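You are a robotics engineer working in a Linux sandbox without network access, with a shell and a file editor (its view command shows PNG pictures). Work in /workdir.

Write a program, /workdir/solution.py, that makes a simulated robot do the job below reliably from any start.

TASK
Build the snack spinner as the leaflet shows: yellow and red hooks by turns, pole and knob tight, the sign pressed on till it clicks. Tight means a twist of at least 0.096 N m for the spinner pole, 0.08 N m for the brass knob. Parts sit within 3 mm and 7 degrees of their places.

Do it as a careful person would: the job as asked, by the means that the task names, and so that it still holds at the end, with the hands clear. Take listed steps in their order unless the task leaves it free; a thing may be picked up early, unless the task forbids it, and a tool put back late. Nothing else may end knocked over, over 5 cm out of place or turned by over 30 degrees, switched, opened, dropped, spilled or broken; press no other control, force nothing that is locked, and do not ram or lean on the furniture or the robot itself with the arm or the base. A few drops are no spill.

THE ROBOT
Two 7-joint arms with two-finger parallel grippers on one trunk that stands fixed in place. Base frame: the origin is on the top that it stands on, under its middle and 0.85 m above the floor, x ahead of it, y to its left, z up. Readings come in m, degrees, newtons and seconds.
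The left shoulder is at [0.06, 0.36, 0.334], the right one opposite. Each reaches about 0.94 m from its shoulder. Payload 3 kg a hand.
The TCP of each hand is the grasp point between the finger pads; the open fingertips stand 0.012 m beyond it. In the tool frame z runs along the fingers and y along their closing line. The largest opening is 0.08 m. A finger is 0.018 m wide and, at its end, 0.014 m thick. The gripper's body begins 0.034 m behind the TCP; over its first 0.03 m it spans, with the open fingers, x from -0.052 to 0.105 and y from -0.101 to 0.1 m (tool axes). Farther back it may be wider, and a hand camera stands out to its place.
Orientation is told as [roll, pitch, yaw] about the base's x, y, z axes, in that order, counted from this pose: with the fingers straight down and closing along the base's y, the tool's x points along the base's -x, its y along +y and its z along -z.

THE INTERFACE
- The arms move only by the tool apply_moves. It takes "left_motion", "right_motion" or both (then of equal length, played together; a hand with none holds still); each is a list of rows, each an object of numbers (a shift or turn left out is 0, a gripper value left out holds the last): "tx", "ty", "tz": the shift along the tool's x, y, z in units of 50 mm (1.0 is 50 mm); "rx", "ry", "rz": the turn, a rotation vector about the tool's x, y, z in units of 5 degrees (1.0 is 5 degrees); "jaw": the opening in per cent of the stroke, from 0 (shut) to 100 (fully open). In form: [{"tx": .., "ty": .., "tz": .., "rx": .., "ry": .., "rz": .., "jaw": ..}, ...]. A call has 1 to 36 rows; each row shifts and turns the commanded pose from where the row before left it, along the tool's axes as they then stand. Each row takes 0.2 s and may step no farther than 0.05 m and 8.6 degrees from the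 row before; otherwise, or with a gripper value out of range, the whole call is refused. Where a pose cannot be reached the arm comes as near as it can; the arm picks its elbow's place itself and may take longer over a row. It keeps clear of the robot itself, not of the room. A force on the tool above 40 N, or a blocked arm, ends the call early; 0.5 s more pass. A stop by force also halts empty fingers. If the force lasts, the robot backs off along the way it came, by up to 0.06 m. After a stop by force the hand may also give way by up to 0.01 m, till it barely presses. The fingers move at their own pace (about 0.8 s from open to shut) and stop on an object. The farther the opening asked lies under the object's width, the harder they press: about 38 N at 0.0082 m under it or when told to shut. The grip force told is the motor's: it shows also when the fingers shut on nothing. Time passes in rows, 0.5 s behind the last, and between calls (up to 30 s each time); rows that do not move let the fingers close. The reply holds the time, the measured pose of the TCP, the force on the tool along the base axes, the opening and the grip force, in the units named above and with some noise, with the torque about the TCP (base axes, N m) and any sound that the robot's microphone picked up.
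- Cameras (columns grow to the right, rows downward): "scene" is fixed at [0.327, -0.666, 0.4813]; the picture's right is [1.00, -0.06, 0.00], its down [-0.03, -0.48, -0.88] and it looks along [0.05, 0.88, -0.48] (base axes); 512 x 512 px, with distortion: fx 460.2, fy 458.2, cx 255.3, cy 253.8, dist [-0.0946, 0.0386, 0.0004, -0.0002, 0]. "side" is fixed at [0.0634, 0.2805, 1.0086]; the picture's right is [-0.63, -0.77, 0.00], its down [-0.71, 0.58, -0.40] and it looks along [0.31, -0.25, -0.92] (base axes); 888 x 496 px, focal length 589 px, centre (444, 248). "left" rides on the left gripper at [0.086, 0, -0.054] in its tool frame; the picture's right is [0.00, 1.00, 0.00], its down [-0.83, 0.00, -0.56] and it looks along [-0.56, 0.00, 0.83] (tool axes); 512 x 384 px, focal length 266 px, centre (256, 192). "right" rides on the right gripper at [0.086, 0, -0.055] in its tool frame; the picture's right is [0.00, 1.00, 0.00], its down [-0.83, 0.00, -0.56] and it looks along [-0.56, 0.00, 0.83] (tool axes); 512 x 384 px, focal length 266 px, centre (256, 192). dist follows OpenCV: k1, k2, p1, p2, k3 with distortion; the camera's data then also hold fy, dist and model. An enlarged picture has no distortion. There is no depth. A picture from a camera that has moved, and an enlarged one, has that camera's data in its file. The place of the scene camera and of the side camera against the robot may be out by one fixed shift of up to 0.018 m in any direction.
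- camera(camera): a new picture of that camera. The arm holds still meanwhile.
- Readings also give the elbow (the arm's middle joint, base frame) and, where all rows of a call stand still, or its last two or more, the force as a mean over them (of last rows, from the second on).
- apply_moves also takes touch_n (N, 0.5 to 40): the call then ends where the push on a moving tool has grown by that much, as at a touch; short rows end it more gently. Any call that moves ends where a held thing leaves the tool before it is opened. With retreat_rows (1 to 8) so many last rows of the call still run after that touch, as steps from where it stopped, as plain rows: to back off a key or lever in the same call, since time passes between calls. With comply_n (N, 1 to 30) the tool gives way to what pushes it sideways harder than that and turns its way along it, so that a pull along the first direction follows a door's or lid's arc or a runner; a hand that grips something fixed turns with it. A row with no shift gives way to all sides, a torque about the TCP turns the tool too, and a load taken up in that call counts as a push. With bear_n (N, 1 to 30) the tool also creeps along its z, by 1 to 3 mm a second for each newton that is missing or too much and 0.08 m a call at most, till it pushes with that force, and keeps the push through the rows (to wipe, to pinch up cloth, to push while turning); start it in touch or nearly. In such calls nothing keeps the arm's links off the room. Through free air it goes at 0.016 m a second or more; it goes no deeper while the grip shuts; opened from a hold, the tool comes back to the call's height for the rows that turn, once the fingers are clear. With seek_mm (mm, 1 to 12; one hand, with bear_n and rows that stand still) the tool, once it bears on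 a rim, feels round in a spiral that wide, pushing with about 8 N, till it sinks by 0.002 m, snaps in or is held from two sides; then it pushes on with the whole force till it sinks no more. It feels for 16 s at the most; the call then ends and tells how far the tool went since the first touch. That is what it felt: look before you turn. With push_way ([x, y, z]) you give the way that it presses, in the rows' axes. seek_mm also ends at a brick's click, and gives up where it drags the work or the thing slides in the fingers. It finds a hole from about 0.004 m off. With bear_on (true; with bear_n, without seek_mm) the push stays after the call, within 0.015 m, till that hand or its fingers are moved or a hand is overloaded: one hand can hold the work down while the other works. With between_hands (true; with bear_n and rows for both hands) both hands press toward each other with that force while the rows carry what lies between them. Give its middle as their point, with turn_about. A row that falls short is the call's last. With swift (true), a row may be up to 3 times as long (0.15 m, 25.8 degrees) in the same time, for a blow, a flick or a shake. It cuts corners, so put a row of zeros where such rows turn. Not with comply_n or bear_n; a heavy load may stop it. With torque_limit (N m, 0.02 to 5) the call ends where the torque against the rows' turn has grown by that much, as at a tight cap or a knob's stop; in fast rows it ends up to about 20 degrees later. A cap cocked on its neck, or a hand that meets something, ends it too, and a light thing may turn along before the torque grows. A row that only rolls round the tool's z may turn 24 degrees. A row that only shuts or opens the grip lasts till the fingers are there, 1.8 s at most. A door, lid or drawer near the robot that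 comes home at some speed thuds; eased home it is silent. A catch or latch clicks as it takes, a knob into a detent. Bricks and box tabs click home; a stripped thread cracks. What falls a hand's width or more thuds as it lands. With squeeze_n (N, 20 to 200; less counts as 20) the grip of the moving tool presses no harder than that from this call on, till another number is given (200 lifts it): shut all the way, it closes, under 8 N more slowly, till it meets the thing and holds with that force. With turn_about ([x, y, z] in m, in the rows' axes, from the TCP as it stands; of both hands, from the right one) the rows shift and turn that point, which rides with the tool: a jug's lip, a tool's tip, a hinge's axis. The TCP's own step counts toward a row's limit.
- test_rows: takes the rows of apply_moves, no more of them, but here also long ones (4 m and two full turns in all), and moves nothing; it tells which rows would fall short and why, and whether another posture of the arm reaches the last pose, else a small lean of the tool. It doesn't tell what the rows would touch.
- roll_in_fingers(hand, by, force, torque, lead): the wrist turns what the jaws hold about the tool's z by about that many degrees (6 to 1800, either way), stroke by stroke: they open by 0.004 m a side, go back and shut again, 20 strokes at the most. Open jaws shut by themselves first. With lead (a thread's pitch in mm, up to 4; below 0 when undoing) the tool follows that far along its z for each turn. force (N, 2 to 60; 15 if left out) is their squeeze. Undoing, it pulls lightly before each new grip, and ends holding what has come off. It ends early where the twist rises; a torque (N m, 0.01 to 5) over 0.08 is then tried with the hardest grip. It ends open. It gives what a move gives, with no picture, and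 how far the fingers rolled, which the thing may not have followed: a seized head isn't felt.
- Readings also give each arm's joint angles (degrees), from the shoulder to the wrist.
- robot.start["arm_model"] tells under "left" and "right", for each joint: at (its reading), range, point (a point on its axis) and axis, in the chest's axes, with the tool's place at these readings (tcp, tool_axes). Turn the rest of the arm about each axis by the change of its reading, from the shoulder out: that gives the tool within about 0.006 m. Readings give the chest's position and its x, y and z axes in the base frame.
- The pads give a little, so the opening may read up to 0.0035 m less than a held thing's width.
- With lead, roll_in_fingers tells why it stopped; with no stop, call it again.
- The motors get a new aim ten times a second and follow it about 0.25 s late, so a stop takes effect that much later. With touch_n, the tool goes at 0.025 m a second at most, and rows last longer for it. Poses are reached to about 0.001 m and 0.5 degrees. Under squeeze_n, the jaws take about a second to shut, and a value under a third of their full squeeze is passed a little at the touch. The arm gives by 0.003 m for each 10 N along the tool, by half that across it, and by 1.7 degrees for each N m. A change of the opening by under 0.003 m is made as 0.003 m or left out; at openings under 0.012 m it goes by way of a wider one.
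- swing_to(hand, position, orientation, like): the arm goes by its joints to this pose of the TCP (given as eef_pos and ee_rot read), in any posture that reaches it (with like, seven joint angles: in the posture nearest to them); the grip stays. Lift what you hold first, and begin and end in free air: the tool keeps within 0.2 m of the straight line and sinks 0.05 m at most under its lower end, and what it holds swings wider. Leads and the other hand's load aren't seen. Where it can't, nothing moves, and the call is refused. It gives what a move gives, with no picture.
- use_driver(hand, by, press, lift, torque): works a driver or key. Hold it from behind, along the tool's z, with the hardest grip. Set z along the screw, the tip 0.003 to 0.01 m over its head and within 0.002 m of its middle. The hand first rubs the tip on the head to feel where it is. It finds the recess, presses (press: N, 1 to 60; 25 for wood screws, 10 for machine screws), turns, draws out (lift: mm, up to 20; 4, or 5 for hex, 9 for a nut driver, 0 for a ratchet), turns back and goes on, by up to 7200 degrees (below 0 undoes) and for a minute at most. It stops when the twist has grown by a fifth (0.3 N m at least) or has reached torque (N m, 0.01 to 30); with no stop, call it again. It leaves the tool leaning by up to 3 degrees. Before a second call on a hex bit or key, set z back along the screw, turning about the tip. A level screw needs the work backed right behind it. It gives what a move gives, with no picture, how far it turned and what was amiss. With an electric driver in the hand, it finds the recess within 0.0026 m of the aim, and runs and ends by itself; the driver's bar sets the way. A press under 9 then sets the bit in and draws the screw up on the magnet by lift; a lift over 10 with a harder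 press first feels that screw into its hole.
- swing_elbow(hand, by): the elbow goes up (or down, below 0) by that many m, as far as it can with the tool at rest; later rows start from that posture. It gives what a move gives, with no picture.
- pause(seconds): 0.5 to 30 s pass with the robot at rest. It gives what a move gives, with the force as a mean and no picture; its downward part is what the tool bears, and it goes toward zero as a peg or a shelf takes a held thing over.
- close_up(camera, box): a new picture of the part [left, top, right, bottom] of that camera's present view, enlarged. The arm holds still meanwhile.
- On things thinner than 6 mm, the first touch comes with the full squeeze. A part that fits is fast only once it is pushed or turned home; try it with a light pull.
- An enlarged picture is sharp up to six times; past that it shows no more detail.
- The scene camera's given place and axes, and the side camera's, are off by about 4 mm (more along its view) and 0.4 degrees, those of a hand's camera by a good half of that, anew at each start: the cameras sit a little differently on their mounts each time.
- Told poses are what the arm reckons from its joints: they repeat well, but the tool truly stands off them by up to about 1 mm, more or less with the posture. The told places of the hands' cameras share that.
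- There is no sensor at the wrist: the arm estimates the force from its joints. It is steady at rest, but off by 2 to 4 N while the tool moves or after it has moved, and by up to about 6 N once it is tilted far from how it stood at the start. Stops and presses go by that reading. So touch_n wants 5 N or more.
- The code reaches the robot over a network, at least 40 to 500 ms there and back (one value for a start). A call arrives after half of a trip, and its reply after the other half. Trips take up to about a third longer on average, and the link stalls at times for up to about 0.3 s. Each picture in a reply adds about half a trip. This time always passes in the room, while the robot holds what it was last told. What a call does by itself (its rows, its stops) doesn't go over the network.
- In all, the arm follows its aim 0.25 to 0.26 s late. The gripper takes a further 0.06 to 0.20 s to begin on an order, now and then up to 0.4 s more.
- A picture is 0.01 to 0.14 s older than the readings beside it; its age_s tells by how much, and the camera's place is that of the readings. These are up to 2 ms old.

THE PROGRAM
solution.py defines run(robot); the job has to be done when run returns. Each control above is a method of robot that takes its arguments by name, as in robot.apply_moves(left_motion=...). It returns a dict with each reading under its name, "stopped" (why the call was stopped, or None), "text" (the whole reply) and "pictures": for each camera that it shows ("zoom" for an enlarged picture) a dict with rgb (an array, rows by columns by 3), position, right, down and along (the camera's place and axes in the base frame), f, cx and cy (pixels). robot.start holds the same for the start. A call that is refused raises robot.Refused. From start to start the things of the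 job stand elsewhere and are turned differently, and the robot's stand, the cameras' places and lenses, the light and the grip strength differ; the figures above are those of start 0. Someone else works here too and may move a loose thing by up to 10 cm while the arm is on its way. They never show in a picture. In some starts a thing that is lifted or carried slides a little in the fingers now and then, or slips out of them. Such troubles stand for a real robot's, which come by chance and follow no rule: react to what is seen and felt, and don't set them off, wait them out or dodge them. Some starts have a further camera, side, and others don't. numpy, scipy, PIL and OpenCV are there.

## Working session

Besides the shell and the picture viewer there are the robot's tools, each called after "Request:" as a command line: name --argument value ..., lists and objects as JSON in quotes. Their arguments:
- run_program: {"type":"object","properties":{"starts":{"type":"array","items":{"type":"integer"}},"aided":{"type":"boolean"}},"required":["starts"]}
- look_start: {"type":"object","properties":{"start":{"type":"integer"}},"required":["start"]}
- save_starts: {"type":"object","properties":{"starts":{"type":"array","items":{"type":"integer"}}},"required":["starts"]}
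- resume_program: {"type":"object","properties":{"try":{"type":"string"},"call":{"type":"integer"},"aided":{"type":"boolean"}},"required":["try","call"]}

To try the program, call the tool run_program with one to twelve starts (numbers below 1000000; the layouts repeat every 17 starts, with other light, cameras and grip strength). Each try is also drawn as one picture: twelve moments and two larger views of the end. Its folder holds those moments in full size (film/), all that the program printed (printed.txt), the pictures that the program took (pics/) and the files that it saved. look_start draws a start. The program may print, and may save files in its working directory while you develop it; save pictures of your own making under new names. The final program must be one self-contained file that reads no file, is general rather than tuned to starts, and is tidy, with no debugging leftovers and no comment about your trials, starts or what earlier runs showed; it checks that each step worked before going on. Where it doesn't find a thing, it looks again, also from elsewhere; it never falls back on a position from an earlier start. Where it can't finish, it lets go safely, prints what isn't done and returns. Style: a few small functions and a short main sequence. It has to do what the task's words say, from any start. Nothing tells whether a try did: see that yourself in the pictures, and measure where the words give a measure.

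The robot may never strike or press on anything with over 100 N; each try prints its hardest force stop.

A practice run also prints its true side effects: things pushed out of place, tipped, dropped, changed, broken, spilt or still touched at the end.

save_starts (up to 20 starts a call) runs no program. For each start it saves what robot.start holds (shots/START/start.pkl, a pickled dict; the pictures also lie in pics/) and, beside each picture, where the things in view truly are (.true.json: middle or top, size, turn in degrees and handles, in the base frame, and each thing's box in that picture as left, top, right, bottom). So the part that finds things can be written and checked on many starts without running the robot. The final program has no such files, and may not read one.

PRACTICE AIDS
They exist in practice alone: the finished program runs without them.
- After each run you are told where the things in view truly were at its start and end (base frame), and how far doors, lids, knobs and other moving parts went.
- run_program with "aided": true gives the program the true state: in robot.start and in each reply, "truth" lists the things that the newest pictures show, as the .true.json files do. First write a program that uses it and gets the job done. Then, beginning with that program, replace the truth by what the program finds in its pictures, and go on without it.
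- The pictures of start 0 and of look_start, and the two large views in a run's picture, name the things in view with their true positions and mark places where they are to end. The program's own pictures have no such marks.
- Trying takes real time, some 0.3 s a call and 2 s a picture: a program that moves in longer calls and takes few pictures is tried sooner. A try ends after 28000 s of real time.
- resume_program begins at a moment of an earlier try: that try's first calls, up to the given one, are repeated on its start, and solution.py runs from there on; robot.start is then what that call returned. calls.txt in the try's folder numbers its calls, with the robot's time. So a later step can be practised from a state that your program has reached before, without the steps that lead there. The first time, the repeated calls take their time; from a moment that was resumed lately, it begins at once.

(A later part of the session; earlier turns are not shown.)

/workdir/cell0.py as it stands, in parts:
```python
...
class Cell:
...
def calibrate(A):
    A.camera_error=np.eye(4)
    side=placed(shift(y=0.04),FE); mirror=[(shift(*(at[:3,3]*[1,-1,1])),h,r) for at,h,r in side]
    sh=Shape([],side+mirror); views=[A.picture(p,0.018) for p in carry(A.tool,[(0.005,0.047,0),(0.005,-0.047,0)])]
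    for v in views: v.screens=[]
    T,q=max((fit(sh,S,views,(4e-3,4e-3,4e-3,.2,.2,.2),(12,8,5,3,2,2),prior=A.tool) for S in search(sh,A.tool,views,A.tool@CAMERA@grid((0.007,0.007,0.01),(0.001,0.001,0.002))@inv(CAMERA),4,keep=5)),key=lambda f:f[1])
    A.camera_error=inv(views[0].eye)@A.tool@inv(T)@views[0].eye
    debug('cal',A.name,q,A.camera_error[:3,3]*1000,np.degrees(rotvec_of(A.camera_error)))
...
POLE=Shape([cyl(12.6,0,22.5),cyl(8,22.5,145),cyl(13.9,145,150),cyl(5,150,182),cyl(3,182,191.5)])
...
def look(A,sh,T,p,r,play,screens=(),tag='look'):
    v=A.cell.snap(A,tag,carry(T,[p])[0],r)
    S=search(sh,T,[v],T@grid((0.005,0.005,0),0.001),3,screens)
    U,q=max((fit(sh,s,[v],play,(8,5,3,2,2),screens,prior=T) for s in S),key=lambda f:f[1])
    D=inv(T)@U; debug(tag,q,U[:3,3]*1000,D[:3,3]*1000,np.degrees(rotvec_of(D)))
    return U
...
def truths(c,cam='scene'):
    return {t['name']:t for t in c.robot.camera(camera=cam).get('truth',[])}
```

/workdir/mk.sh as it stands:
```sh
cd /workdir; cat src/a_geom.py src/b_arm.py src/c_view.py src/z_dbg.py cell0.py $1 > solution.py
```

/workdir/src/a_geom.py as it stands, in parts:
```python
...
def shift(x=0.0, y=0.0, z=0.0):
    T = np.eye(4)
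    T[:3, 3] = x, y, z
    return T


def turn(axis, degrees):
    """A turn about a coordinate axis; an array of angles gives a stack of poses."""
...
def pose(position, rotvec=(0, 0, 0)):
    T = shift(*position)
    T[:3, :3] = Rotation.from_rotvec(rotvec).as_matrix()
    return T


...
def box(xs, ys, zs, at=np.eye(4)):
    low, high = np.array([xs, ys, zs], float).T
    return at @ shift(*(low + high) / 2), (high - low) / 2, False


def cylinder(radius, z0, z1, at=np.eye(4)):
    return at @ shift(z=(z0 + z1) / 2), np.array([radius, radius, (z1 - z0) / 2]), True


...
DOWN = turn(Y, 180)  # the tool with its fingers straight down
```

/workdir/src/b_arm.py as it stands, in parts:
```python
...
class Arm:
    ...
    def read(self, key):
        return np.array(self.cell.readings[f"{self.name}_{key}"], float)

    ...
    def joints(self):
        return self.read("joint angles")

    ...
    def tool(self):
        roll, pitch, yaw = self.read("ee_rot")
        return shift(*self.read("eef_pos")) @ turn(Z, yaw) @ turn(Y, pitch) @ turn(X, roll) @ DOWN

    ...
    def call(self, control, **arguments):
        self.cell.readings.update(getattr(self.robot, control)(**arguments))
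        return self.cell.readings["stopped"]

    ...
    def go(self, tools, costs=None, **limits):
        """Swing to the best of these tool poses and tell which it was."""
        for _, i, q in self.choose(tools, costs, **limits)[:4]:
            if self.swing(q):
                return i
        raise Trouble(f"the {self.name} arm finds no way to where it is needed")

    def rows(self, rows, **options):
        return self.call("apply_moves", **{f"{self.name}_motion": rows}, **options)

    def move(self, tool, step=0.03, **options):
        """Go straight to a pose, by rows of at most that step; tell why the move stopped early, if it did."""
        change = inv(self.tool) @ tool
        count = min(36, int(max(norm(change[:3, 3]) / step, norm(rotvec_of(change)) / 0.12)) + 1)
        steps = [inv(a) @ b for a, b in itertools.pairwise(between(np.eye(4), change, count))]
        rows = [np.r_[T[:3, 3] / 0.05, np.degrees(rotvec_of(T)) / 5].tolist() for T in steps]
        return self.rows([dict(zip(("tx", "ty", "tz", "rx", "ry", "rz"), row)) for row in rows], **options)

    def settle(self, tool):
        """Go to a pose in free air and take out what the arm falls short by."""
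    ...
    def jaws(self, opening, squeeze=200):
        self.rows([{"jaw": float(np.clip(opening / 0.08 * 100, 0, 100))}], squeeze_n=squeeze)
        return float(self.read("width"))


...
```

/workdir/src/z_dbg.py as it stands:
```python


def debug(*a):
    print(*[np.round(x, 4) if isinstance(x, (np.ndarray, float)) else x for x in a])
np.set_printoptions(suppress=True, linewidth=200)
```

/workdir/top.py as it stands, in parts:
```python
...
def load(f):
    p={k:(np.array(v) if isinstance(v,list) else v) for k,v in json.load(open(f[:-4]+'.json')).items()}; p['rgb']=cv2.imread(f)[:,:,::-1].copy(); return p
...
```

Request:
resume_program --try "runs/011_start3" --call 31 --aided true

```text
start 3: the program ran to its end; ended at 93 s after 49 calls; force stops 1, the hardest at 40 N; side effects: spinner pole is still touched; picture: runs/012_start3/film.png
truly, at the start (base frame, m): spinner foot middle [0.274, 0.104, 0.018], turned -131.0 degrees; bearing ring middle [0.259, -0.153, 0.014], turned 135.0 degrees; spinner hub middle [0.356, -0.095, 0.021], turned -87.0 degrees; yellow hook middle [0.245, 0.354, 0.023], turned -90.0 degrees; yellow hook middle [0.285, 0.354, 0.023], turned -90.0 degrees; red hook middle [0.325, 0.354, 0.023], turned -90.0 degrees; red hook middle [0.365, 0.354, 0.023], turned -90.0 degrees; yellow hook middle [0.405, 0.354, 0.023], turned -90.0 degrees; red hook middle [0.445, 0.354, 0.023], turned -90.0 degrees; spinner pole middle [0.389, -0.163, 0.106], turned -87.0 degrees; brass knob middle [0.325, -0.174, 0.023], turned 39.0 degrees; snack sign middle [0.447, -0.116, 0.042], turned -87.0 degrees; spinner leaflet middle [0.62, 0.066, 0.133], turned -88.0 degrees; right curtain middle [0.176, 0.723, 0.359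], slid to 0.6446 (shut 0.0, open 0.806); hook board middle [0.345, 0.35, 0.011], turned -90.0 degrees; bean packet middle [0.18, 0.59, 0.06], turned -90.0 degrees
truly, at the end (base frame, m): spinner foot middle [0.278, 0.104, 0.019], turned -133.0 degrees; bearing ring middle [0.258, -0.153, 0.014], turned 135.0 degrees; spinner hub middle [0.356, -0.095, 0.021], turned -87.0 degrees; yellow hook middle [0.245, 0.354, 0.023], turned -90.0 degrees; yellow hook middle [0.285, 0.354, 0.023], turned -90.0 degrees; red hook middle [0.325, 0.354, 0.023], turned -90.0 degrees; red hook middle [0.365, 0.354, 0.023], turned -90.0 degrees; yellow hook middle [0.405, 0.354, 0.023], turned -90.0 degrees; red hook middle [0.445, 0.354, 0.023], turned -90.0 degrees; spinner pole middle [0.277, 0.104, 0.12], turned -87.0 degrees; brass knob middle [0.324, -0.172, 0.023], turned 121.0 degrees; snack sign middle [0.447, -0.116, 0.042], turned -87.0 degrees; hook board middle [0.345, 0.35, 0.011], turned -90.0 degrees; spinner leaflet middle [0.62, 0.066, 0.133], turned -88.0 degrees; pole board middle [0.357, -0.12, 0.011], turned -87.0 degrees
truly, parts that move: right curtain slides from 0 (shut) to 806 (open) mm: 644.6 at the start, 644.6 to 644.6 on the way, 644.6 at the end
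 'the right tool went since the first touch', 'chest position', 'chest axes', 'stopped in row 3 (right hand)', 'truth', 'pictures', 'arm_model']
0 [273.8 103.6 192.4] yaw -0.4 Fz -0.2 Mz -0.16 -87.0 [0.274, 0.103, 0.122] -131.0 [0.274, 0.104, 0.018] stopped in row 3 (right hand): it sank and bears a
grip [274.  103.7 192.3] yaw -100.6 Fz -1.7 Mz 0.09 -87.0 [0.274, 0.104, 0.122] -131.0 [0.274, 0.104, 0.018] None
0 [274.  103.7 192.2] yaw -145.4 Fz -1.0 Mz -0.06 -131.0 [0.274, 0.103, 0.122] -131.0 [0.274, 0.104, 0.018] None
1 [274.  103.6 192. ] yaw 169.5 Fz -0.9 Mz 0.0 -176.0 [0.274, 0.103, 0.122] -131.0 [0.274, 0.104, 0.018] None
2 [274.  103.5 191.8] yaw 124.8 Fz -1.0 Mz -0.28 139.0 [0.274, 0.103, 0.122] -131.0 [0.274, 0.104, 0.018] None
3 [274.9 105.  191.9] yaw 79.5 Fz -0.5 Mz -0.2 95.0 [0.275, 0.105, 0.121] -130.0 [0.275, 0.105, 0.018] None
grip [275.7 102.  193.3] yaw 107.5 Fz -1.5 Mz -0.02 95.0 [0.275, 0.105, 0.121] -130.0 [0.275, 0.105, 0.018] None
0 [273.6 102.3 193.2] yaw 62.4 Fz -0.5 Mz 0.04 49.0 [0.275, 0.105, 0.121] -130.0 [0.275, 0.105, 0.018] None
1 [272.5 104.3 193. ] yaw 17.5 Fz -0.4 Mz 0.12 4.0 [0.275, 0.105, 0.121] -131.0 [0.275, 0.105, 0.018] None
2 [273.9 105.1 193.8] yaw -27.6 Fz -1.2 Mz 0.11 -41.0 [0.276, 0.104, 0.122] -131.0 [0.276, 0.105, 0.019] None
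3 [275.  105.2 194.3] yaw -72.5 Fz 1.3 Mz -0.05 -87.0 [0.276, 0.103, 0.122] -131.0 [0.276, 0.105, 0.019] None
grip [277.1 102.1 192.5] yaw 107.5 Fz -1.7 Mz -0.02 -88.0 [0.276, 0.105, 0.121] -132.0 [0.277, 0.105, 0.018] None
0 [275.6 102.1 192.1] yaw 62.5 Fz -1.5 Mz 0.02 -133.0 [0.277, 0.105, 0.121] -132.0 [0.277, 0.105, 0.018] None
1 [274.  103.7 192. ] yaw 17.3 Fz -2.3 Mz 0.07 -178.0 [0.277, 0.105, 0.12] -132.0 [0.277, 0.105, 0.018] None
2 [274.9 105.1 192.4] yaw -27.7 Fz -1.2 Mz -0.05 137.0 [0.277, 0.104, 0.121] -132.0 [0.277, 0.105, 0.019] None
3 [275.8 105.  192.9] yaw -72.4 Fz -0.1 Mz 0.23 93.0 [0.277, 0.103, 0.121] -133.0 [0.278, 0.104, 0.019] None
grip [277.5 102.8 191.9] yaw 107.2 Fz 0.9 Mz -0.01 92.0 [0.277, 0.104, 0.121] -133.0 [0.278, 0.104, 0.018] None
0 [277.4 103.  191.2] yaw 62.6 Fz -1.6 Mz 0.09 48.0 [0.278, 0.104, 0.12] -133.0 [0.278, 0.104, 0.018] None
1 [277.1 103.7 191. ] yaw 17.6 Fz -0.1 Mz -0.04 3.0 [0.278, 0.104, 0.12] -133.0 [0.278, 0.104, 0.018] None
2 [276.8 104.2 191.1] yaw -27.3 Fz 0.2 Mz 0.08 -42.0 [0.278, 0.104, 0.12] -133.0 [0.278, 0.104, 0.018] None
3 [276.6 104.6 191.3] yaw -71.6 Fz 2.9 Mz 0.38 -87.0 [0.277, 0.104, 0.12] -133.0 [0.278, 0.104, 0.019] None
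```

```bash
cd /workdir && cat > e3.py <<'E'
def run(robot):
    c=Cell(robot); L,R=c.arms
    def st(tag):
        t=truths(c); debug(tag,R.tool[:3,3]*1000,'yaw',R.read('ee_rot')[2],'Fz',R.read('ft_force')[2],'Mz',R.read('torque')[2],t['spinner pole']['yaw'],t['spinner pole']['centre'],t['spinner foot']['yaw'],t['spinner foot']['centre'],str(c.readings['stopped'])[:50])
    st('0')
    L.move(shift(0,0.1,0.1)@L.tool)
    calibrate(R)
    p=look(R,POLE,shift(0.275,0.106,0.024),(0,0,0.16),0.04,(3e-3,3e-3,2e-3,0,0,0))
    g=p@shift(z=0.166)@turn(Z,100)@DOWN
    R.move(g); R.settle(g); R.jaws(0); st('grip')
    for j in range(16):
        s=R.rows([{'rz':1 if j<8 else 2}]+[{}]*3); st(j)
E
sh mk.sh e3.py
```

```text
(no output)
```

Request:
resume_program --try "runs/011_start3" --call 37 --aided true

```text
start 3: the program crashed; ended at 129 s after 2 calls; force stops 1, the hardest at 44 N; side effects: none; picture: runs/013_start3/film.png
truly, at the start (base frame, m): spinner foot middle [0.274, 0.104, 0.018], turned -131.0 degrees; bearing ring middle [0.259, -0.153, 0.014], turned 135.0 degrees; spinner hub middle [0.356, -0.095, 0.021], turned -87.0 degrees; yellow hook middle [0.245, 0.354, 0.023], turned -90.0 degrees; yellow hook middle [0.285, 0.354, 0.023], turned -90.0 degrees; red hook middle [0.325, 0.354, 0.023], turned -90.0 degrees; red hook middle [0.365, 0.354, 0.023], turned -90.0 degrees; yellow hook middle [0.405, 0.354, 0.023], turned -90.0 degrees; red hook middle [0.445, 0.354, 0.023], turned -90.0 degrees; spinner pole middle [0.389, -0.163, 0.106], turned -87.0 degrees; brass knob middle [0.325, -0.174, 0.023], turned 39.0 degrees; snack sign middle [0.447, -0.116, 0.042], turned -87.0 degrees; spinner leaflet middle [0.62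, 0.066, 0.133], turned -88.0 degrees; right curtain middle [0.176, 0.723, 0.359], slid to 0.6446 (shut 0.0, open 0.806); hook board middle [0.345, 0.35, 0.011], turned -90.0 degrees; bean packet middle [0.18, 0.59, 0.06], turned -90.0 degrees
truly, at the end (base frame, m): spinner foot middle [0.275, 0.106, 0.018], turned -129.0 degrees; bearing ring middle [0.258, -0.153, 0.014], turned 135.0 degrees; spinner hub middle [0.356, -0.095, 0.021], turned -87.0 degrees; yellow hook middle [0.245, 0.354, 0.023], turned -90.0 degrees; yellow hook middle [0.285, 0.354, 0.023], turned -90.0 degrees; red hook middle [0.325, 0.354, 0.023], turned -90.0 degrees; red hook middle [0.365, 0.354, 0.023], turned -90.0 degrees; yellow hook middle [0.405, 0.354, 0.023], turned -90.0 degrees; red hook middle [0.445, 0.354, 0.023], turned -90.0 degrees; spinner pole middle [0.275, 0.106, 0.12], turned 105.0 degrees; brass knob middle [0.324, -0.172, 0.023], turned 121.0 degrees; snack sign middle [0.447, -0.116, 0.042], turned -87.0 degrees; hook board middle [0.345, 0.35, 0.011], turned -90.0 degrees; spinner leaflet middle [0.62, 0.066, 0.133], turned -88.0 degrees; pole board middle [0.357, -0.12, 0.011], turned -87.0 degrees; bean packet middle [0.18, 0.59, 0.06], turned -90.0 degrees
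truly, parts that move: right curtain slides from 0 (shut) to 806 (open) mm: 644.6 at the start, 644.6 to 644.6 on the way, 644.6 at the end
0 [274.3 107.1 195.3] yaw 119.7 Fz -1.5 Mz 0.13 105.0 [0.275, 0.106, 0.12] -129.0 [0.275, 0.106, 0.018] None
Traceback (most recent call last):
  File "solution.py", line 625, in run
    calibrate(R)
    ~~~~~~~~~^^^
  File "solution.py", line 580, in calibrate
    sh=Shape([],side+mirror); views=[A.picture(p,0.018) for p in carry(A.tool,[(0.005,0.047,0),(0.005,-0.047,0)])]
                                     ~~~~~~~~~^^^^^^^^^
  File "solution.py", line 361, in picture
    f, size = self.cell.lens(self.name)
              ~~~~~~~~~~~~~~^^^^^^^^^^^
  File "solution.py", line 565, in lens
    def lens(s,n): return s.robot.start['pictures'][n]['f'],np.array([512,384])
                          ~~~~~~~~~~~~~~~~~~~~~~~~~^^^
KeyError: 'right'
```

```bash
cd /workdir && python3 - <<'E'
import pickle
for s in range(17):
    st=pickle.load(open(f'shots/{s}/start.pkl','rb')); print(s,[ (k,st['pictures'][k]['f'],st['pictures'][k]['rgb'].shape[:2],st['pictures'][k].get('dist')) for k in ('left','right')][:2])
E
sed -i "s/def lens(s,n): return s.robot.start\['pictures'\]\[n\]\['f'\],/def lens(s,n): return 266.,/" cell0.py
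cat > e3.py <<'E'
def run(robot):
    c=Cell(robot); L,R=c.arms
    def st(tag):
        t=truths(c); debug(tag,R.tool[:3,3]*1000,'yaw',R.read('ee_rot')[2],'Fz',R.read('ft_force')[2],'Mz',R.read('torque')[2],t['spinner pole']['yaw'],t['spinner pole']['centre'],t['spinner foot']['yaw'],t['spinner foot']['centre'],str(c.readings['stopped'])[:50])
    st('0')
    c.extra=[cylinder(0.014,0,0.17,shift(0.275,0.106))]
    L.go([shift(0.45,0.38,0.4)@DOWN])
    R.camera_error=pose([0.00178,-0.0005,-0.0045],np.radians([0.02,0.07,0.09]))
    p=look(R,POLE,shift(0.275,0.106,0.024),(0,0,0.16),0.04,(3e-3,3e-3,2e-3,0,0,0))
    g=p@shift(z=0.166)@turn(Z,100)@DOWN
    R.move(g); R.settle(g); R.jaws(0); st('grip')
    for j in range(16):
        s=R.rows([{'rz':1 if j<8 else 2}]+[{}]*3); st(j)
E
sh mk.sh e3.py
```

```text
0 [('left', 266.0, (384, 512), None), ('right', 266.0, (384, 512), None)]
1 [('left', 266.0, (384, 512), None), ('right', 266.0, (384, 512), None)]
2 [('left', 266.0, (384, 512), None), ('right', 266.0, (384, 512), None)]
3 [('left', 266.0, (384, 512), None), ('right', 266.0, (384, 512), None)]
4 [('left', 266.0, (384, 512), None), ('right', 266.0, (384, 512), None)]
5 [('left', 266.0, (384, 512), None), ('right', 266.0, (384, 512), None)]
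6 [('left', 266.0, (384, 512), None), ('right', 266.0, (384, 512), None)]
7 [('left', 266.0, (384, 512), None), ('right', 266.0, (384, 512), None)]
8 [('left', 266.0, (384, 512), None), ('right', 266.0, (384, 512), None)]
9 [('left', 266.0, (384, 512), None), ('right', 266.0, (384, 512), None)]
10 [('left', 266.0, (384, 512), None), ('right', 266.0, (384, 512), None)]
11 [('left', 266.0, (384, 512), None), ('right', 266.0, (384, 512), None)]
12 [('left', 266.0, (384, 512), None), ('right', 266.0, (384, 512), None)]
13 [('left', 266.0, (384, 512), None), ('right', 266.0, (384, 512), None)]
14 [('left', 266.0, (384, 512), None), ('right', 266.0, (384, 512), None)]
15 [('left', 266.0, (384, 512), None), ('right', 266.0, (384, 512), None)]
16 [('left', 266.0, (384, 512), None), ('right', 266.0, (384, 512), None)]
```

Request:
resume_program --try "runs/011_start3" --call 37 --aided true

```text
start 3: the program crashed; ended at 130 s after 2 calls; force stops 1, the hardest at 77 N; side effects: hook board is still touched; picture: runs/014_start3/film.png
truly, at the start (base frame, m): spinner foot middle [0.274, 0.104, 0.018], turned -131.0 degrees; bearing ring middle [0.259, -0.153, 0.014], turned 135.0 degrees; spinner hub middle [0.356, -0.095, 0.021], turned -87.0 degrees; yellow hook middle [0.245, 0.354, 0.023], turned -90.0 degrees; yellow hook middle [0.285, 0.354, 0.023], turned -90.0 degrees; red hook middle [0.325, 0.354, 0.023], turned -90.0 degrees; red hook middle [0.365, 0.354, 0.023], turned -90.0 degrees; yellow hook middle [0.405, 0.354, 0.023], turned -90.0 degrees; red hook middle [0.445, 0.354, 0.023], turned -90.0 degrees; spinner pole middle [0.389, -0.163, 0.106], turned -87.0 degrees; brass knob middle [0.325, -0.174, 0.023], turned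 39.0 degrees; snack sign middle [0.447, -0.116, 0.042], turned -87.0 degrees; spinner leaflet middle [0.62, 0.066, 0.133], turned -88.0 degrees; right curtain middle [0.176, 0.723, 0.359], slid to 0.6446 (shut 0.0, open 0.806); hook board middle [0.345, 0.35, 0.011], turned -90.0 degrees; bean packet middle [0.18, 0.59, 0.06], turned -90.0 degrees
truly, at the end (base frame, m): spinner foot middle [0.275, 0.106, 0.018], turned -129.0 degrees; bearing ring middle [0.258, -0.153, 0.014], turned 135.0 degrees; spinner hub middle [0.356, -0.095, 0.021], turned -87.0 degrees; yellow hook middle [0.235, 0.368, 0.023], turned -88.0 degrees; yellow hook middle [0.275, 0.371, 0.023], turned -88.0 degrees; red hook middle [0.316, 0.374, 0.023], turned -87.0 degrees; red hook middle [0.349, 0.377, 0.023], turned -94.0 degrees; red hook middle [0.436, 0.383, 0.023], turned -86.0 degrees; spinner pole middle [0.275, 0.106, 0.12], turned 105.0 degrees; brass knob middle [0.324, -0.172, 0.023], turned 121.0 degrees; snack sign middle [0.447, -0.116, 0.042], turned -87.0 degrees; hook board middle [0.337, 0.371, 0.011], turned -86.0 degrees; pole board middle [0.357, -0.12, 0.011], turned -87.0 degrees; spinner leaflet middle [0.62, 0.066, 0.133], turned -88.0 degrees; bean packet middle [0.18, 0.59, 0.06], turned -90.0 degrees; bean packet middle [0.18, 0.59, -0.085], turned -84.0 degrees
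truly, parts that move: right curtain slides from 0 (shut) to 806 (open) mm: 644.6 at the start, 644.6 to 644.6 on the way, 644.6 at the end
0 [274.3 107.1 195.3] yaw 119.7 Fz -1.5 Mz 0.13 105.0 [0.275, 0.106, 0.12] -129.0 [0.275, 0.106, 0.018] None
Traceback (most recent call last):
  File "solution.py", line 625, in run
    L.go([shift(0.45,0.38,0.4)@DOWN])
    ~~~~^^^^^^^^^^^^^^^^^^^^^^^^^^^^^
  File "solution.py", line 326, in go
    if self.swing(q):
       ~~~~~~~~~~^^^
  File "solution.py", line 316, in swing
    raise Trouble(f"the {self.name} arm was stopped on its way: {stopped}")
<run_path>.Trouble: the left arm was stopped on its way: stopped (left hand): the force on the tool passed its limit at 77 N (the readings are from after the stop); the commanded pose is now the measured one
```

View /workdir/runs/014_start3/film.png

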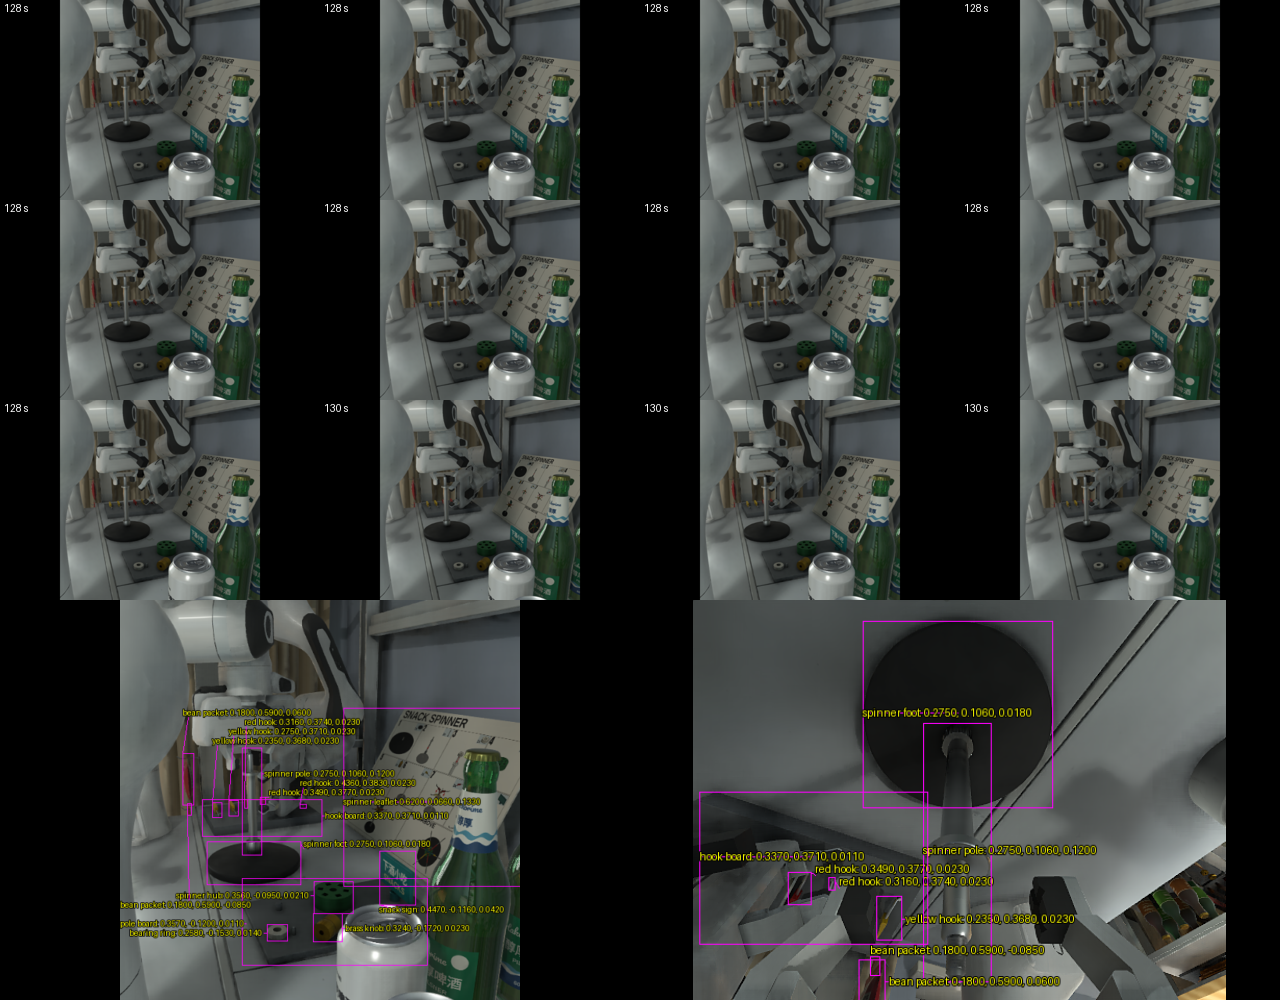

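```bash
cd /workdir && ls -R runs/014_start3 | head -40; tail -5 runs/014_start3/calls.txt; cat runs/014_start3/printed.txt | head
```

```text
runs/014_start3:
calls.txt
film
film.png
pics
printed.txt
solution.py

runs/014_start3/film:
00_128s.png
01_128s.png
02_128s.png
03_128s.png
04_128s.png
05_128s.png
06_128s.png
07_128s.png
08_128s.png
09_130s.png
10_130s.png
11_130s.png

runs/014_start3/pics:
048_left.json
048_left.png
049_scene.json
049_scene.png
35 127.2 s close_up
36 127.5 s camera
37 127.8 s camera
38 128.0 s camera
39 129.5 s swing_to
0 [274.3 107.1 195.3] yaw 119.7 Fz -1.5 Mz 0.13 105.0 [0.275, 0.106, 0.12] -129.0 [0.275, 0.106, 0.018] None
Traceback (most recent call last):
  File "solution.py", line 625, in run
    L.go([shift(0.45,0.38,0.4)@DOWN])
    ~~~~^^^^^^^^^^^^^^^^^^^^^^^^^^^^^
  File "solution.py", line 326, in go
```

```bash
cd /workdir && sed -i 's/c.extra=\[cylinder(0.014,0,0.17,shift(0.275,0.106))\]/c.extra=[cylinder(0.014,0,0.17,shift(0.275,0.106)),box((0,1),(-1,1),(0,0.055))]/' e3.py && sh mk.sh e3.py
```

```text
(no output)
```

Request:
resume_program --try "runs/011_start3" --call 37 --aided true

```text
start 3: the program ran to its end; ended at 166 s after 43 calls; force stops 0; side effects: spinner pole is still touched; picture: runs/015_start3/film.png
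truly, at the start (base frame, m): spinner foot middle [0.274, 0.104, 0.018], turned -131.0 degrees; bearing ring middle [0.259, -0.153, 0.014], turned 135.0 degrees; spinner hub middle [0.356, -0.095, 0.021], turned -87.0 degrees; yellow hook middle [0.245, 0.354, 0.023], turned -90.0 degrees; yellow hook middle [0.285, 0.354, 0.023], turned -90.0 degrees; red hook middle [0.325, 0.354, 0.023], turned -90.0 degrees; red hook middle [0.365, 0.354, 0.023], turned -90.0 degrees; yellow hook middle [0.405, 0.354, 0.023], turned -90.0 degrees; red hook middle [0.445, 0.354, 0.023], turned -90.0 degrees; spinner pole middle [0.389, -0.163, 0.106], turned -87.0 degrees; brass knob middle [0.325, -0.174, 0.023], turned 39.0 degrees; snack sign middle [0.447, -0.116, 0.042], turned -87.0 degrees; spinner leaflet middle [0.62, 0.066, 0.133], turned -88.0 degrees; right curtain middle [0.176, 0.723, 0.359], slid to 0.6446 (shut 0.0, open 0.806); hook board middle [0.345, 0.35, 0.011], turned -90.0 degrees; bean packet middle [0.18, 0.59, 0.06], turned -90.0 degrees
truly, at the end (base frame, m): spinner foot middle [0.275, 0.106, 0.018], turned -129.0 degrees; bearing ring middle [0.258, -0.153, 0.014], turned 135.0 degrees; spinner hub middle [0.356, -0.095, 0.021], turned -87.0 degrees; yellow hook middle [0.245, 0.354, 0.023], turned -90.0 degrees; yellow hook middle [0.285, 0.354, 0.023], turned -90.0 degrees; red hook middle [0.325, 0.354, 0.023], turned -90.0 degrees; red hook middle [0.365, 0.354, 0.023], turned -90.0 degrees; yellow hook middle [0.405, 0.354, 0.023], turned -90.0 degrees; red hook middle [0.445, 0.354, 0.023], turned -90.0 degrees; spinner pole middle [0.275, 0.106, 0.12], turned -15.0 degrees; brass knob middle [0.324, -0.172, 0.023], turned 121.0 degrees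; snack sign middle [0.447, -0.116, 0.042], turned -87.0 degrees; pole board middle [0.357, -0.12, 0.011], turned -87.0 degrees; hook board middle [0.345, 0.35, 0.011], turned -90.0 degrees; spinner leaflet middle [0.62, 0.066, 0.133], turned -88.0 degrees; right curtain middle [0.176, 0.723, 0.359], slid to 0.6446 (shut 0.0, open 0.806)
truly, parts that move: right curtain slides from 0 (shut) to 806 (open) mm: 644.6 at the start, 644.6 to 644.6 on the way, 644.6 at the end
0 [274.3 107.1 195.3] yaw 119.7 Fz -1.5 Mz 0.13 105.0 [0.275, 0.106, 0.12] -129.0 [0.275, 0.106, 0.018] None
look 0.6911 [274.9176 106.6055  23.1271] [-0.0824  0.6055 -0.8729] [ 0. -0.  0.]
grip [274.6 106.9 189.5] yaw 100.3 Fz 0.3 Mz 0.12 105.0 [0.275, 0.106, 0.12] -129.0 [0.275, 0.106, 0.018] None
0 [274.8 107.  189.5] yaw 95.2 Fz -1.2 Mz 0.08 100.0 [0.275, 0.106, 0.12] -129.0 [0.275, 0.106, 0.018] None
1 [274.9 107.  189.5] yaw 90.2 Fz -1.1 Mz 0.03 95.0 [0.275, 0.106, 0.12] -129.0 [0.275, 0.106, 0.018] None
2 [274.8 107.  189.5] yaw 85.2 Fz -1.5 Mz -0.02 90.0 [0.275, 0.106, 0.12] -129.0 [0.275, 0.106, 0.018] None
3 [275.  107.  189.5] yaw 80.2 Fz -0.7 Mz -0.12 85.0 [0.275, 0.106, 0.12] -129.0 [0.275, 0.106, 0.018] None
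4 [275.  107.  189.5] yaw 75.4 Fz -0.3 Mz -0.06 80.0 [0.275, 0.106, 0.12] -129.0 [0.275, 0.106, 0.018] None
5 [275.  107.  189.4] yaw 70.0 Fz -0.1 Mz -0.02 74.0 [0.275, 0.106, 0.12] -129.0 [0.275, 0.106, 0.018] None
6 [275.1 106.9 189.4] yaw 65.0 Fz -0.6 Mz -0.07 70.0 [0.275, 0.106, 0.12] -129.0 [0.275, 0.106, 0.018] None
7 [275.3 106.9 189.3] yaw 60.2 Fz -0.5 Mz -0.16 65.0 [0.275, 0.106, 0.12] -129.0 [0.275, 0.106, 0.018] None
8 [275.4 106.9 189.3] yaw 50.2 Fz -1.5 Mz -0.01 55.0 [0.275, 0.106, 0.12] -129.0 [0.275, 0.106, 0.018] None
9 [275.5 106.7 189.2] yaw 40.3 Fz -0.2 Mz -0.01 45.0 [0.275, 0.106, 0.12] -129.0 [0.275, 0.106, 0.018] None
10 [275.6 106.6 189.2] yaw 30.3 Fz -0.6 Mz 0.05 35.0 [0.275, 0.106, 0.12] -129.0 [0.275, 0.106, 0.018] None
11 [275.6 106.5 189.2] yaw 20.2 Fz -1.0 Mz -0.06 25.0 [0.275, 0.106, 0.12] -129.0 [0.275, 0.106, 0.018] None
12 [275.6 106.3 189.3] yaw 10.1 Fz -1.5 Mz 0.05 15.0 [0.275, 0.106, 0.12] -129.0 [0.275, 0.106, 0.018] None
13 [275.6 106.2 189.3] yaw 0.3 Fz -1.0 Mz 0.11 5.0 [0.275, 0.106, 0.12] -129.0 [0.275, 0.106, 0.018] None
14 [275.5 106.  189.3] yaw -9.7 Fz -0.6 Mz 0.15 -5.0 [0.275, 0.106, 0.12] -129.0 [0.275, 0.106, 0.018] None
15 [275.5 105.9 189.2] yaw -19.6 Fz -0.9 Mz 0.03 -15.0 [0.275, 0.106, 0.12] -129.0 [0.275, 0.106, 0.018] None
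```

```bash
cd /workdir && tail -2 runs/015_start3/calls.txt; cat > e3.py <<'E'
def run(robot):
    c=Cell(robot); L,R=c.arms
    def st(tag):
        t=truths(c); debug(tag,R.tool[:3,3]*1000,'yaw',R.read('ee_rot')[2],'Fz',R.read('ft_force')[2],'Mz',R.read('torque')[2],t['spinner pole']['yaw'],t['spinner pole']['centre'][2],t['spinner foot']['yaw'],t['spinner foot']['centre'],str(c.readings['stopped'])[:50],[k for k in c.readings if 'sound' in k])
    for j in range(20):
        s=R.rows([{'rz':1.6}]+[{}]*3); st(j)
    print(c.readings['text'])
E
sh mk.sh e3.py
```

```text
79 165.7 s apply_moves
80 165.8 s camera
```

Request:
resume_program --try "runs/015_start3" --call 80 --aided true

```text
start 3: the program ran to its end; ended at 194 s after 40 calls; force stops 0; side effects: spinner pole is still touched; picture: runs/016_start3/film.png
truly, at the start (base frame, m): spinner foot middle [0.274, 0.104, 0.018], turned -131.0 degrees; bearing ring middle [0.259, -0.153, 0.014], turned 135.0 degrees; spinner hub middle [0.356, -0.095, 0.021], turned -87.0 degrees; yellow hook middle [0.245, 0.354, 0.023], turned -90.0 degrees; yellow hook middle [0.285, 0.354, 0.023], turned -90.0 degrees; red hook middle [0.325, 0.354, 0.023], turned -90.0 degrees; red hook middle [0.365, 0.354, 0.023], turned -90.0 degrees; yellow hook middle [0.405, 0.354, 0.023], turned -90.0 degrees; red hook middle [0.445, 0.354, 0.023], turned -90.0 degrees; spinner pole middle [0.389, -0.163, 0.106], turned -87.0 degrees; brass knob middle [0.325, -0.174, 0.023], turned 39.0 degrees; snack sign middle [0.447, -0.116, 0.042], turned -87.0 degrees; spinner leaflet middle [0.62, 0.066, 0.133], turned -88.0 degrees; right curtain middle [0.176, 0.723, 0.359], slid to 0.6446 (shut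 0.0, open 0.806); hook board middle [0.345, 0.35, 0.011], turned -90.0 degrees; bean packet middle [0.18, 0.59, 0.06], turned -90.0 degrees
truly, at the end (base frame, m): spinner foot middle [0.275, 0.106, 0.018], turned -129.0 degrees; bearing ring middle [0.258, -0.153, 0.014], turned 135.0 degrees; spinner hub middle [0.356, -0.095, 0.021], turned -87.0 degrees; yellow hook middle [0.245, 0.354, 0.023], turned -90.0 degrees; yellow hook middle [0.285, 0.354, 0.023], turned -90.0 degrees; red hook middle [0.325, 0.354, 0.023], turned -90.0 degrees; red hook middle [0.365, 0.354, 0.023], turned -90.0 degrees; yellow hook middle [0.405, 0.354, 0.023], turned -90.0 degrees; red hook middle [0.445, 0.354, 0.023], turned -90.0 degrees; spinner pole middle [0.275, 0.106, 0.119], turned -85.0 degrees; brass knob middle [0.324, -0.172, 0.023], turned 121.0 degrees; snack sign middle [0.447, -0.116, 0.042], turned -87.0 degrees; pole board middle [0.357, -0.12, 0.011], turned -87.0 degrees; hook board middle [0.345, 0.35, 0.011], turned -90.0 degrees; spinner leaflet middle [0.62, 0.066, 0.133], turned -88.0 degrees; right curtain middle [0.176, 0.723, 0.359], slid to 0.6446 (shut 0.0, open 0.806)
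truly, parts that move: right curtain slides from 0 (shut) to 806 (open) mm: 644.6 at the start, 644.6 to 644.6 on the way, 644.6 at the end
5 Fz -1.0 Mz -0.13 -46.0 0.12 -129.0 [0.275, 0.106, 0.018] None []
4 [275.2 105.5 189. ] yaw -59.9 Fz 0.3 Mz 0.03 -55.0 0.12 -129.0 [0.275, 0.106, 0.018] None []
5 [275.1 105.5 189.1] yaw -67.7 Fz -0.6 Mz 0.08 -62.0 0.12 -129.0 [0.275, 0.106, 0.018] None []
6 [275.  105.5 189.1] yaw -75.9 Fz 0.2 Mz -0.09 -70.0 0.12 -129.0 [0.275, 0.106, 0.018] None []
7 [274.9 105.6 189.1] yaw -84.0 Fz 0.5 Mz -0.05 -78.0 0.12 -129.0 [0.275, 0.106, 0.018] None []
8 [274.8 105.7 189.1] yaw -91.7 Fz -0.4 Mz 0.01 -85.0 0.119 -129.0 [0.275, 0.106, 0.018] None []
9 [274.8 105.7 189.1] yaw -91.7 Fz -0.3 Mz 0.01 -85.0 0.119 -129.0 [0.275, 0.106, 0.018] None []
10 [274.8 105.7 189.1] yaw -91.7 Fz -0.3 Mz 0.01 -85.0 0.119 -129.0 [0.275, 0.106, 0.018] None []
11 [274.8 105.7 189.1] yaw -91.7 Fz -0.3 Mz 0.01 -85.0 0.119 -129.0 [0.275, 0.106, 0.018] None []
12 [274.8 105.7 189.1] yaw -91.7 Fz -0.4 Mz 0.02 -85.0 0.119 -129.0 [0.275, 0.106, 0.018] None []
13 [274.8 105.7 189.1] yaw -91.7 Fz -0.4 Mz 0.01 -85.0 0.119 -129.0 [0.275, 0.106, 0.018] None []
14 [274.8 105.7 189.1] yaw -91.7 Fz -0.3 Mz 0.01 -85.0 0.119 -129.0 [0.275, 0.106, 0.018] None []
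15 [274.8 105.7 189.1] yaw -91.7 Fz -0.3 Mz 0.01 -85.0 0.119 -129.0 [0.275, 0.106, 0.018] None []
16 [274.8 105.7 189.1] yaw -91.7 Fz -0.2 Mz 0.01 -85.0 0.119 -129.0 [0.275, 0.106, 0.018] None []
17 [274.8 105.7 189.1] yaw -91.7 Fz -0.4 Mz 0.0 -85.0 0.119 -129.0 [0.275, 0.106, 0.018] None []
18 [274.8 105.7 189.1] yaw -91.7 Fz -0.3 Mz 0.01 -85.0 0.119 -129.0 [0.275, 0.106, 0.018] None []
19 [274.8 105.7 189.1] yaw -91.7 Fz -0.5 Mz 0.01 -85.0 0.119 -129.0 [0.275, 0.106, 0.018] None []
time_s: 193.4
left_eef_pos: [0.4498, 0.3801, 0.4]
left_ee_rot: [-0.1, 0.1, 0.0]
left_ft_force: [-0.8, 1.1, 0.4]
left_torque: [0.15, -0.06, -0.02]
left_width: 0.0802
left_grip_force: 0.1
left_joint angles: [3.0, -30.4, -5.1, 138.4, -2.7, 72.0, -0.5]
left_elbow: [-0.028, 0.372, 0.6478]
right_eef_pos: [0.2748, 0.1057, 0.1891]
right_ee_rot: [0.2, 0.3, -91.7]
right_ft_force: [3.6, -3.9, -0.5]
right_torque: [0.11, 0.12, 0.01]
right_width: 0.0099
right_grip_force: 29.0
right_joint angles: [146.1, 47.7, -84.9, 129.8, 57.4, 60.9, 118.5]
right_elbow: [-0.0922, -0.1588, 0.541]
right hand out of reach, approached as far as the arm can: row 1 (row 1: the arm would meet the robot's body; short by 0.0 m and 8.0 degrees)
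right joints allow a turn about the tool's z of: [0.0, -360.0]
chest position: [0.0, 0.0, 0.3339]
chest axes: [[1.0, 0.0, 0.0], [0.0, 1.0, 0.0], [0.0, 0.0, 1.0]]
```

```bash
cd /workdir && cat > e3.py <<'E'
def run(robot):
    c=Cell(robot); L,R=c.arms
    def st(tag):
        r=dict(c.readings); t=truths(c); debug(tag,'t%d'%r['time_s'],R.tool[:3,3]*1000,'yaw',R.read('ee_rot')[2],'Mz',R.read('torque')[2],t['spinner pole']['yaw'],t['spinner pole']['centre'][2],t['spinner foot']['yaw'],t['spinner foot']['centre'][:2],R.joints[[0,2,6]].round(),r.get('fingers rolled'),str(r['stopped'])[:50],[k for k in r if 'sound' in k])
    c.extra=[cylinder(0.014,0,0.17,shift(0.275,0.106)),box((0,1),(-1,1),(0,0.055))]
    L.go([shift(0.45,0.38,0.4)@DOWN]); st('')
    for j in range(14):
        R.call('roll_in_fingers',hand='right',by=120,force=20,torque=1.0,lead=1.25); st(j)
        if R.read('width')>0.03: R.move(shift(z=-0.005)@R.tool)
E
sh mk.sh e3.py
```

```text
(no output)
```

Request:
resume_program --try "runs/011_start3" --call 31 --aided true

```text
start 3: the program ran to its end; ended at 245 s after 30 calls; force stops 0; side effects: none; picture: runs/017_start3/film.png
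truly, at the start (base frame, m): spinner foot middle [0.274, 0.104, 0.018], turned -131.0 degrees; bearing ring middle [0.259, -0.153, 0.014], turned 135.0 degrees; spinner hub middle [0.356, -0.095, 0.021], turned -87.0 degrees; yellow hook middle [0.245, 0.354, 0.023], turned -90.0 degrees; yellow hook middle [0.285, 0.354, 0.023], turned -90.0 degrees; red hook middle [0.325, 0.354, 0.023], turned -90.0 degrees; red hook middle [0.365, 0.354, 0.023], turned -90.0 degrees; yellow hook middle [0.405, 0.354, 0.023], turned -90.0 degrees; red hook middle [0.445, 0.354, 0.023], turned -90.0 degrees; spinner pole middle [0.389, -0.163, 0.106], turned -87.0 degrees; brass knob middle [0.325, -0.174, 0.023], turned 39.0 degrees; snack sign middle [0.447, -0.116, 0.042], turned -87.0 degrees; spinner leaflet middle [0.62, 0.066, 0.133], turned -88.0 degrees; right curtain middle [0.176, 0.723, 0.359], slid to 0.6446 (shut 0.0, open 0.806); hook board middle [0.345, 0.35, 0.011], turned -90.0 degrees; bean packet middle [0.18, 0.59, 0.06], turned -90.0 degrees
truly, at the end (base frame, m): spinner foot middle [0.275, 0.104, 0.018], turned -132.0 degrees; bearing ring middle [0.258, -0.153, 0.014], turned 135.0 degrees; spinner hub middle [0.356, -0.095, 0.021], turned -87.0 degrees; yellow hook middle [0.245, 0.354, 0.023], turned -90.0 degrees; yellow hook middle [0.285, 0.354, 0.023], turned -90.0 degrees; red hook middle [0.325, 0.354, 0.023], turned -90.0 degrees; red hook middle [0.365, 0.354, 0.023], turned -90.0 degrees; yellow hook middle [0.405, 0.354, 0.023], turned -90.0 degrees; red hook middle [0.445, 0.354, 0.023], turned -90.0 degrees; spinner pole middle [0.275, 0.104, 0.118], turned -76.0 degrees; brass knob middle [0.324, -0.172, 0.023], turned 121.0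 degrees; snack sign middle [0.447, -0.116, 0.042], turned -87.0 degrees; pole board middle [0.357, -0.12, 0.011], turned -87.0 degrees; hook board middle [0.345, 0.35, 0.011], turned -90.0 degrees; spinner leaflet middle [0.62, 0.066, 0.133], turned -88.0 degrees; right curtain middle [0.176, 0.723, 0.359], slid to 0.6446 (shut 0.0, open 0.806)
truly, parts that move: right curtain slides from 0 (shut) to 806 (open) mm: 644.6 at the start, 644.6 to 644.6 on the way, 644.6 at the end
 t37 [273.8 103.6 192.4] yaw -0.4 Mz -0.18 -87.0 0.122 -131.0 [0.274, 0.104] [52. 13. 67.] None None []
0 t52 [273.6 103.5 191.8] yaw -0.4 Mz 0.04 154.0 0.122 -131.0 [0.274, 0.104] [49. 16. 68.] 120.0 None []
1 t65 [273.5 103.4 191.3] yaw -0.3 Mz 0.06 34.0 0.121 -131.0 [0.274, 0.104] [47. 18. 68.] 120.0 None []
2 t79 [273.9 103.3 190.8] yaw -0.5 Mz 0.01 -85.0 0.121 -131.0 [0.274, 0.104] [46. 20. 69.] 120.0 None []
3 t93 [274.  103.4 190.2] yaw -0.7 Mz -0.03 155.0 0.12 -131.0 [0.274, 0.104] [44. 21. 70.] 120.0 None []
4 t107 [274.2 103.5 189.5] yaw -0.8 Mz 0.03 37.0 0.12 -131.0 [0.274, 0.104] [43. 22. 70.] 120.0 None []
5 t121 [274.  103.5 189.1] yaw -1.0 Mz -0.08 -82.0 0.12 -131.0 [0.274, 0.104] [42. 23. 71.] 120.0 None []
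6 t135 [274.6 103.3 188.2] yaw -1.4 Mz 0.13 164.0 0.119 -131.0 [0.274, 0.104] [41. 24. 70.] 120.0 None []
7 t150 [273.8 103.2 188.7] yaw -1.5 Mz 0.04 44.0 0.119 -131.0 [0.274, 0.104] [41. 24. 71.] 120.0 None []
8 t167 [273.7 103.1 188. ] yaw -1.5 Mz 0.11 -71.0 0.118 -131.0 [0.274, 0.104] [40. 25. 70.] 120.0 None []
9 t183 [272.3 102.2 189.1] yaw -1.0 Mz -0.04 -74.0 0.118 -132.0 [0.274, 0.104] [39. 26. 69.] 120.0 None []
10 t198 [271.8 102.7 188.8] yaw -0.8 Mz -0.05 -76.0 0.118 -132.0 [0.274, 0.104] [39. 26. 68.] 120.0 None []
11 t213 [270.7 101.7 188.3] yaw -0.6 Mz -0.09 -76.0 0.118 -132.0 [0.275, 0.104] [38. 27. 68.] 120.0 None []
12 t228 [270.9 103.1 189.8] yaw -1.2 Mz 0.12 -76.0 0.118 -132.0 [0.275, 0.104] [37. 28. 67.] 120.0 None []
13 t244 [270.4 102.1 189.4] yaw -1.4 Mz 0.05 -76.0 0.118 -132.0 [0.275, 0.104] [37. 28. 67.] 120.0 None []
```

```bash
cd /workdir && tail -1 runs/017_start3/calls.txt; cat > e3.py <<'E'
def run(robot):
    c=Cell(robot); L,R=c.arms
    def st(tag):
        r=dict(c.readings); t=truths(c); debug(tag,R.tool[:3,3]*1000,'yaw',R.read('ee_rot')[2],'Mz',R.read('torque')[2],'w',R.read('width'),t['spinner pole']['yaw'],t['spinner foot']['yaw'],str(r['stopped'])[:50],[l for l in r['text'].split('\n') if 'sound' in l or 'hear' in l])
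    R.camera_error=pose([0.00178,-0.0005,-0.0045],np.radians([0.02,0.07,0.09]))
    R.jaws(0.05)
    p=look(R,POLE,shift(0.275,0.104,0.022),(0,0,0.16),0.04,(3e-3,3e-3,2e-3,0,0,0))
    g=p@shift(z=0.166)@turn(Z,30)@DOWN
    R.move(g); R.settle(g); R.jaws(0); st('grip')
    for j in range(4):
        s=R.rows([{'rz':1}]+[{}]*3); st(j)
    R.jaws(0.05)
    g=p@shift(z=0.1585)@turn(Z,30)@DOWN
    R.move(g); R.settle(g); R.jaws(0); st('grip')
    for j in range(22):
        s=R.rows([{'rz':0.4}]+[{}]*3); st(j)
E
sh mk.sh e3.py
```

```text
61 244.6 s camera
```

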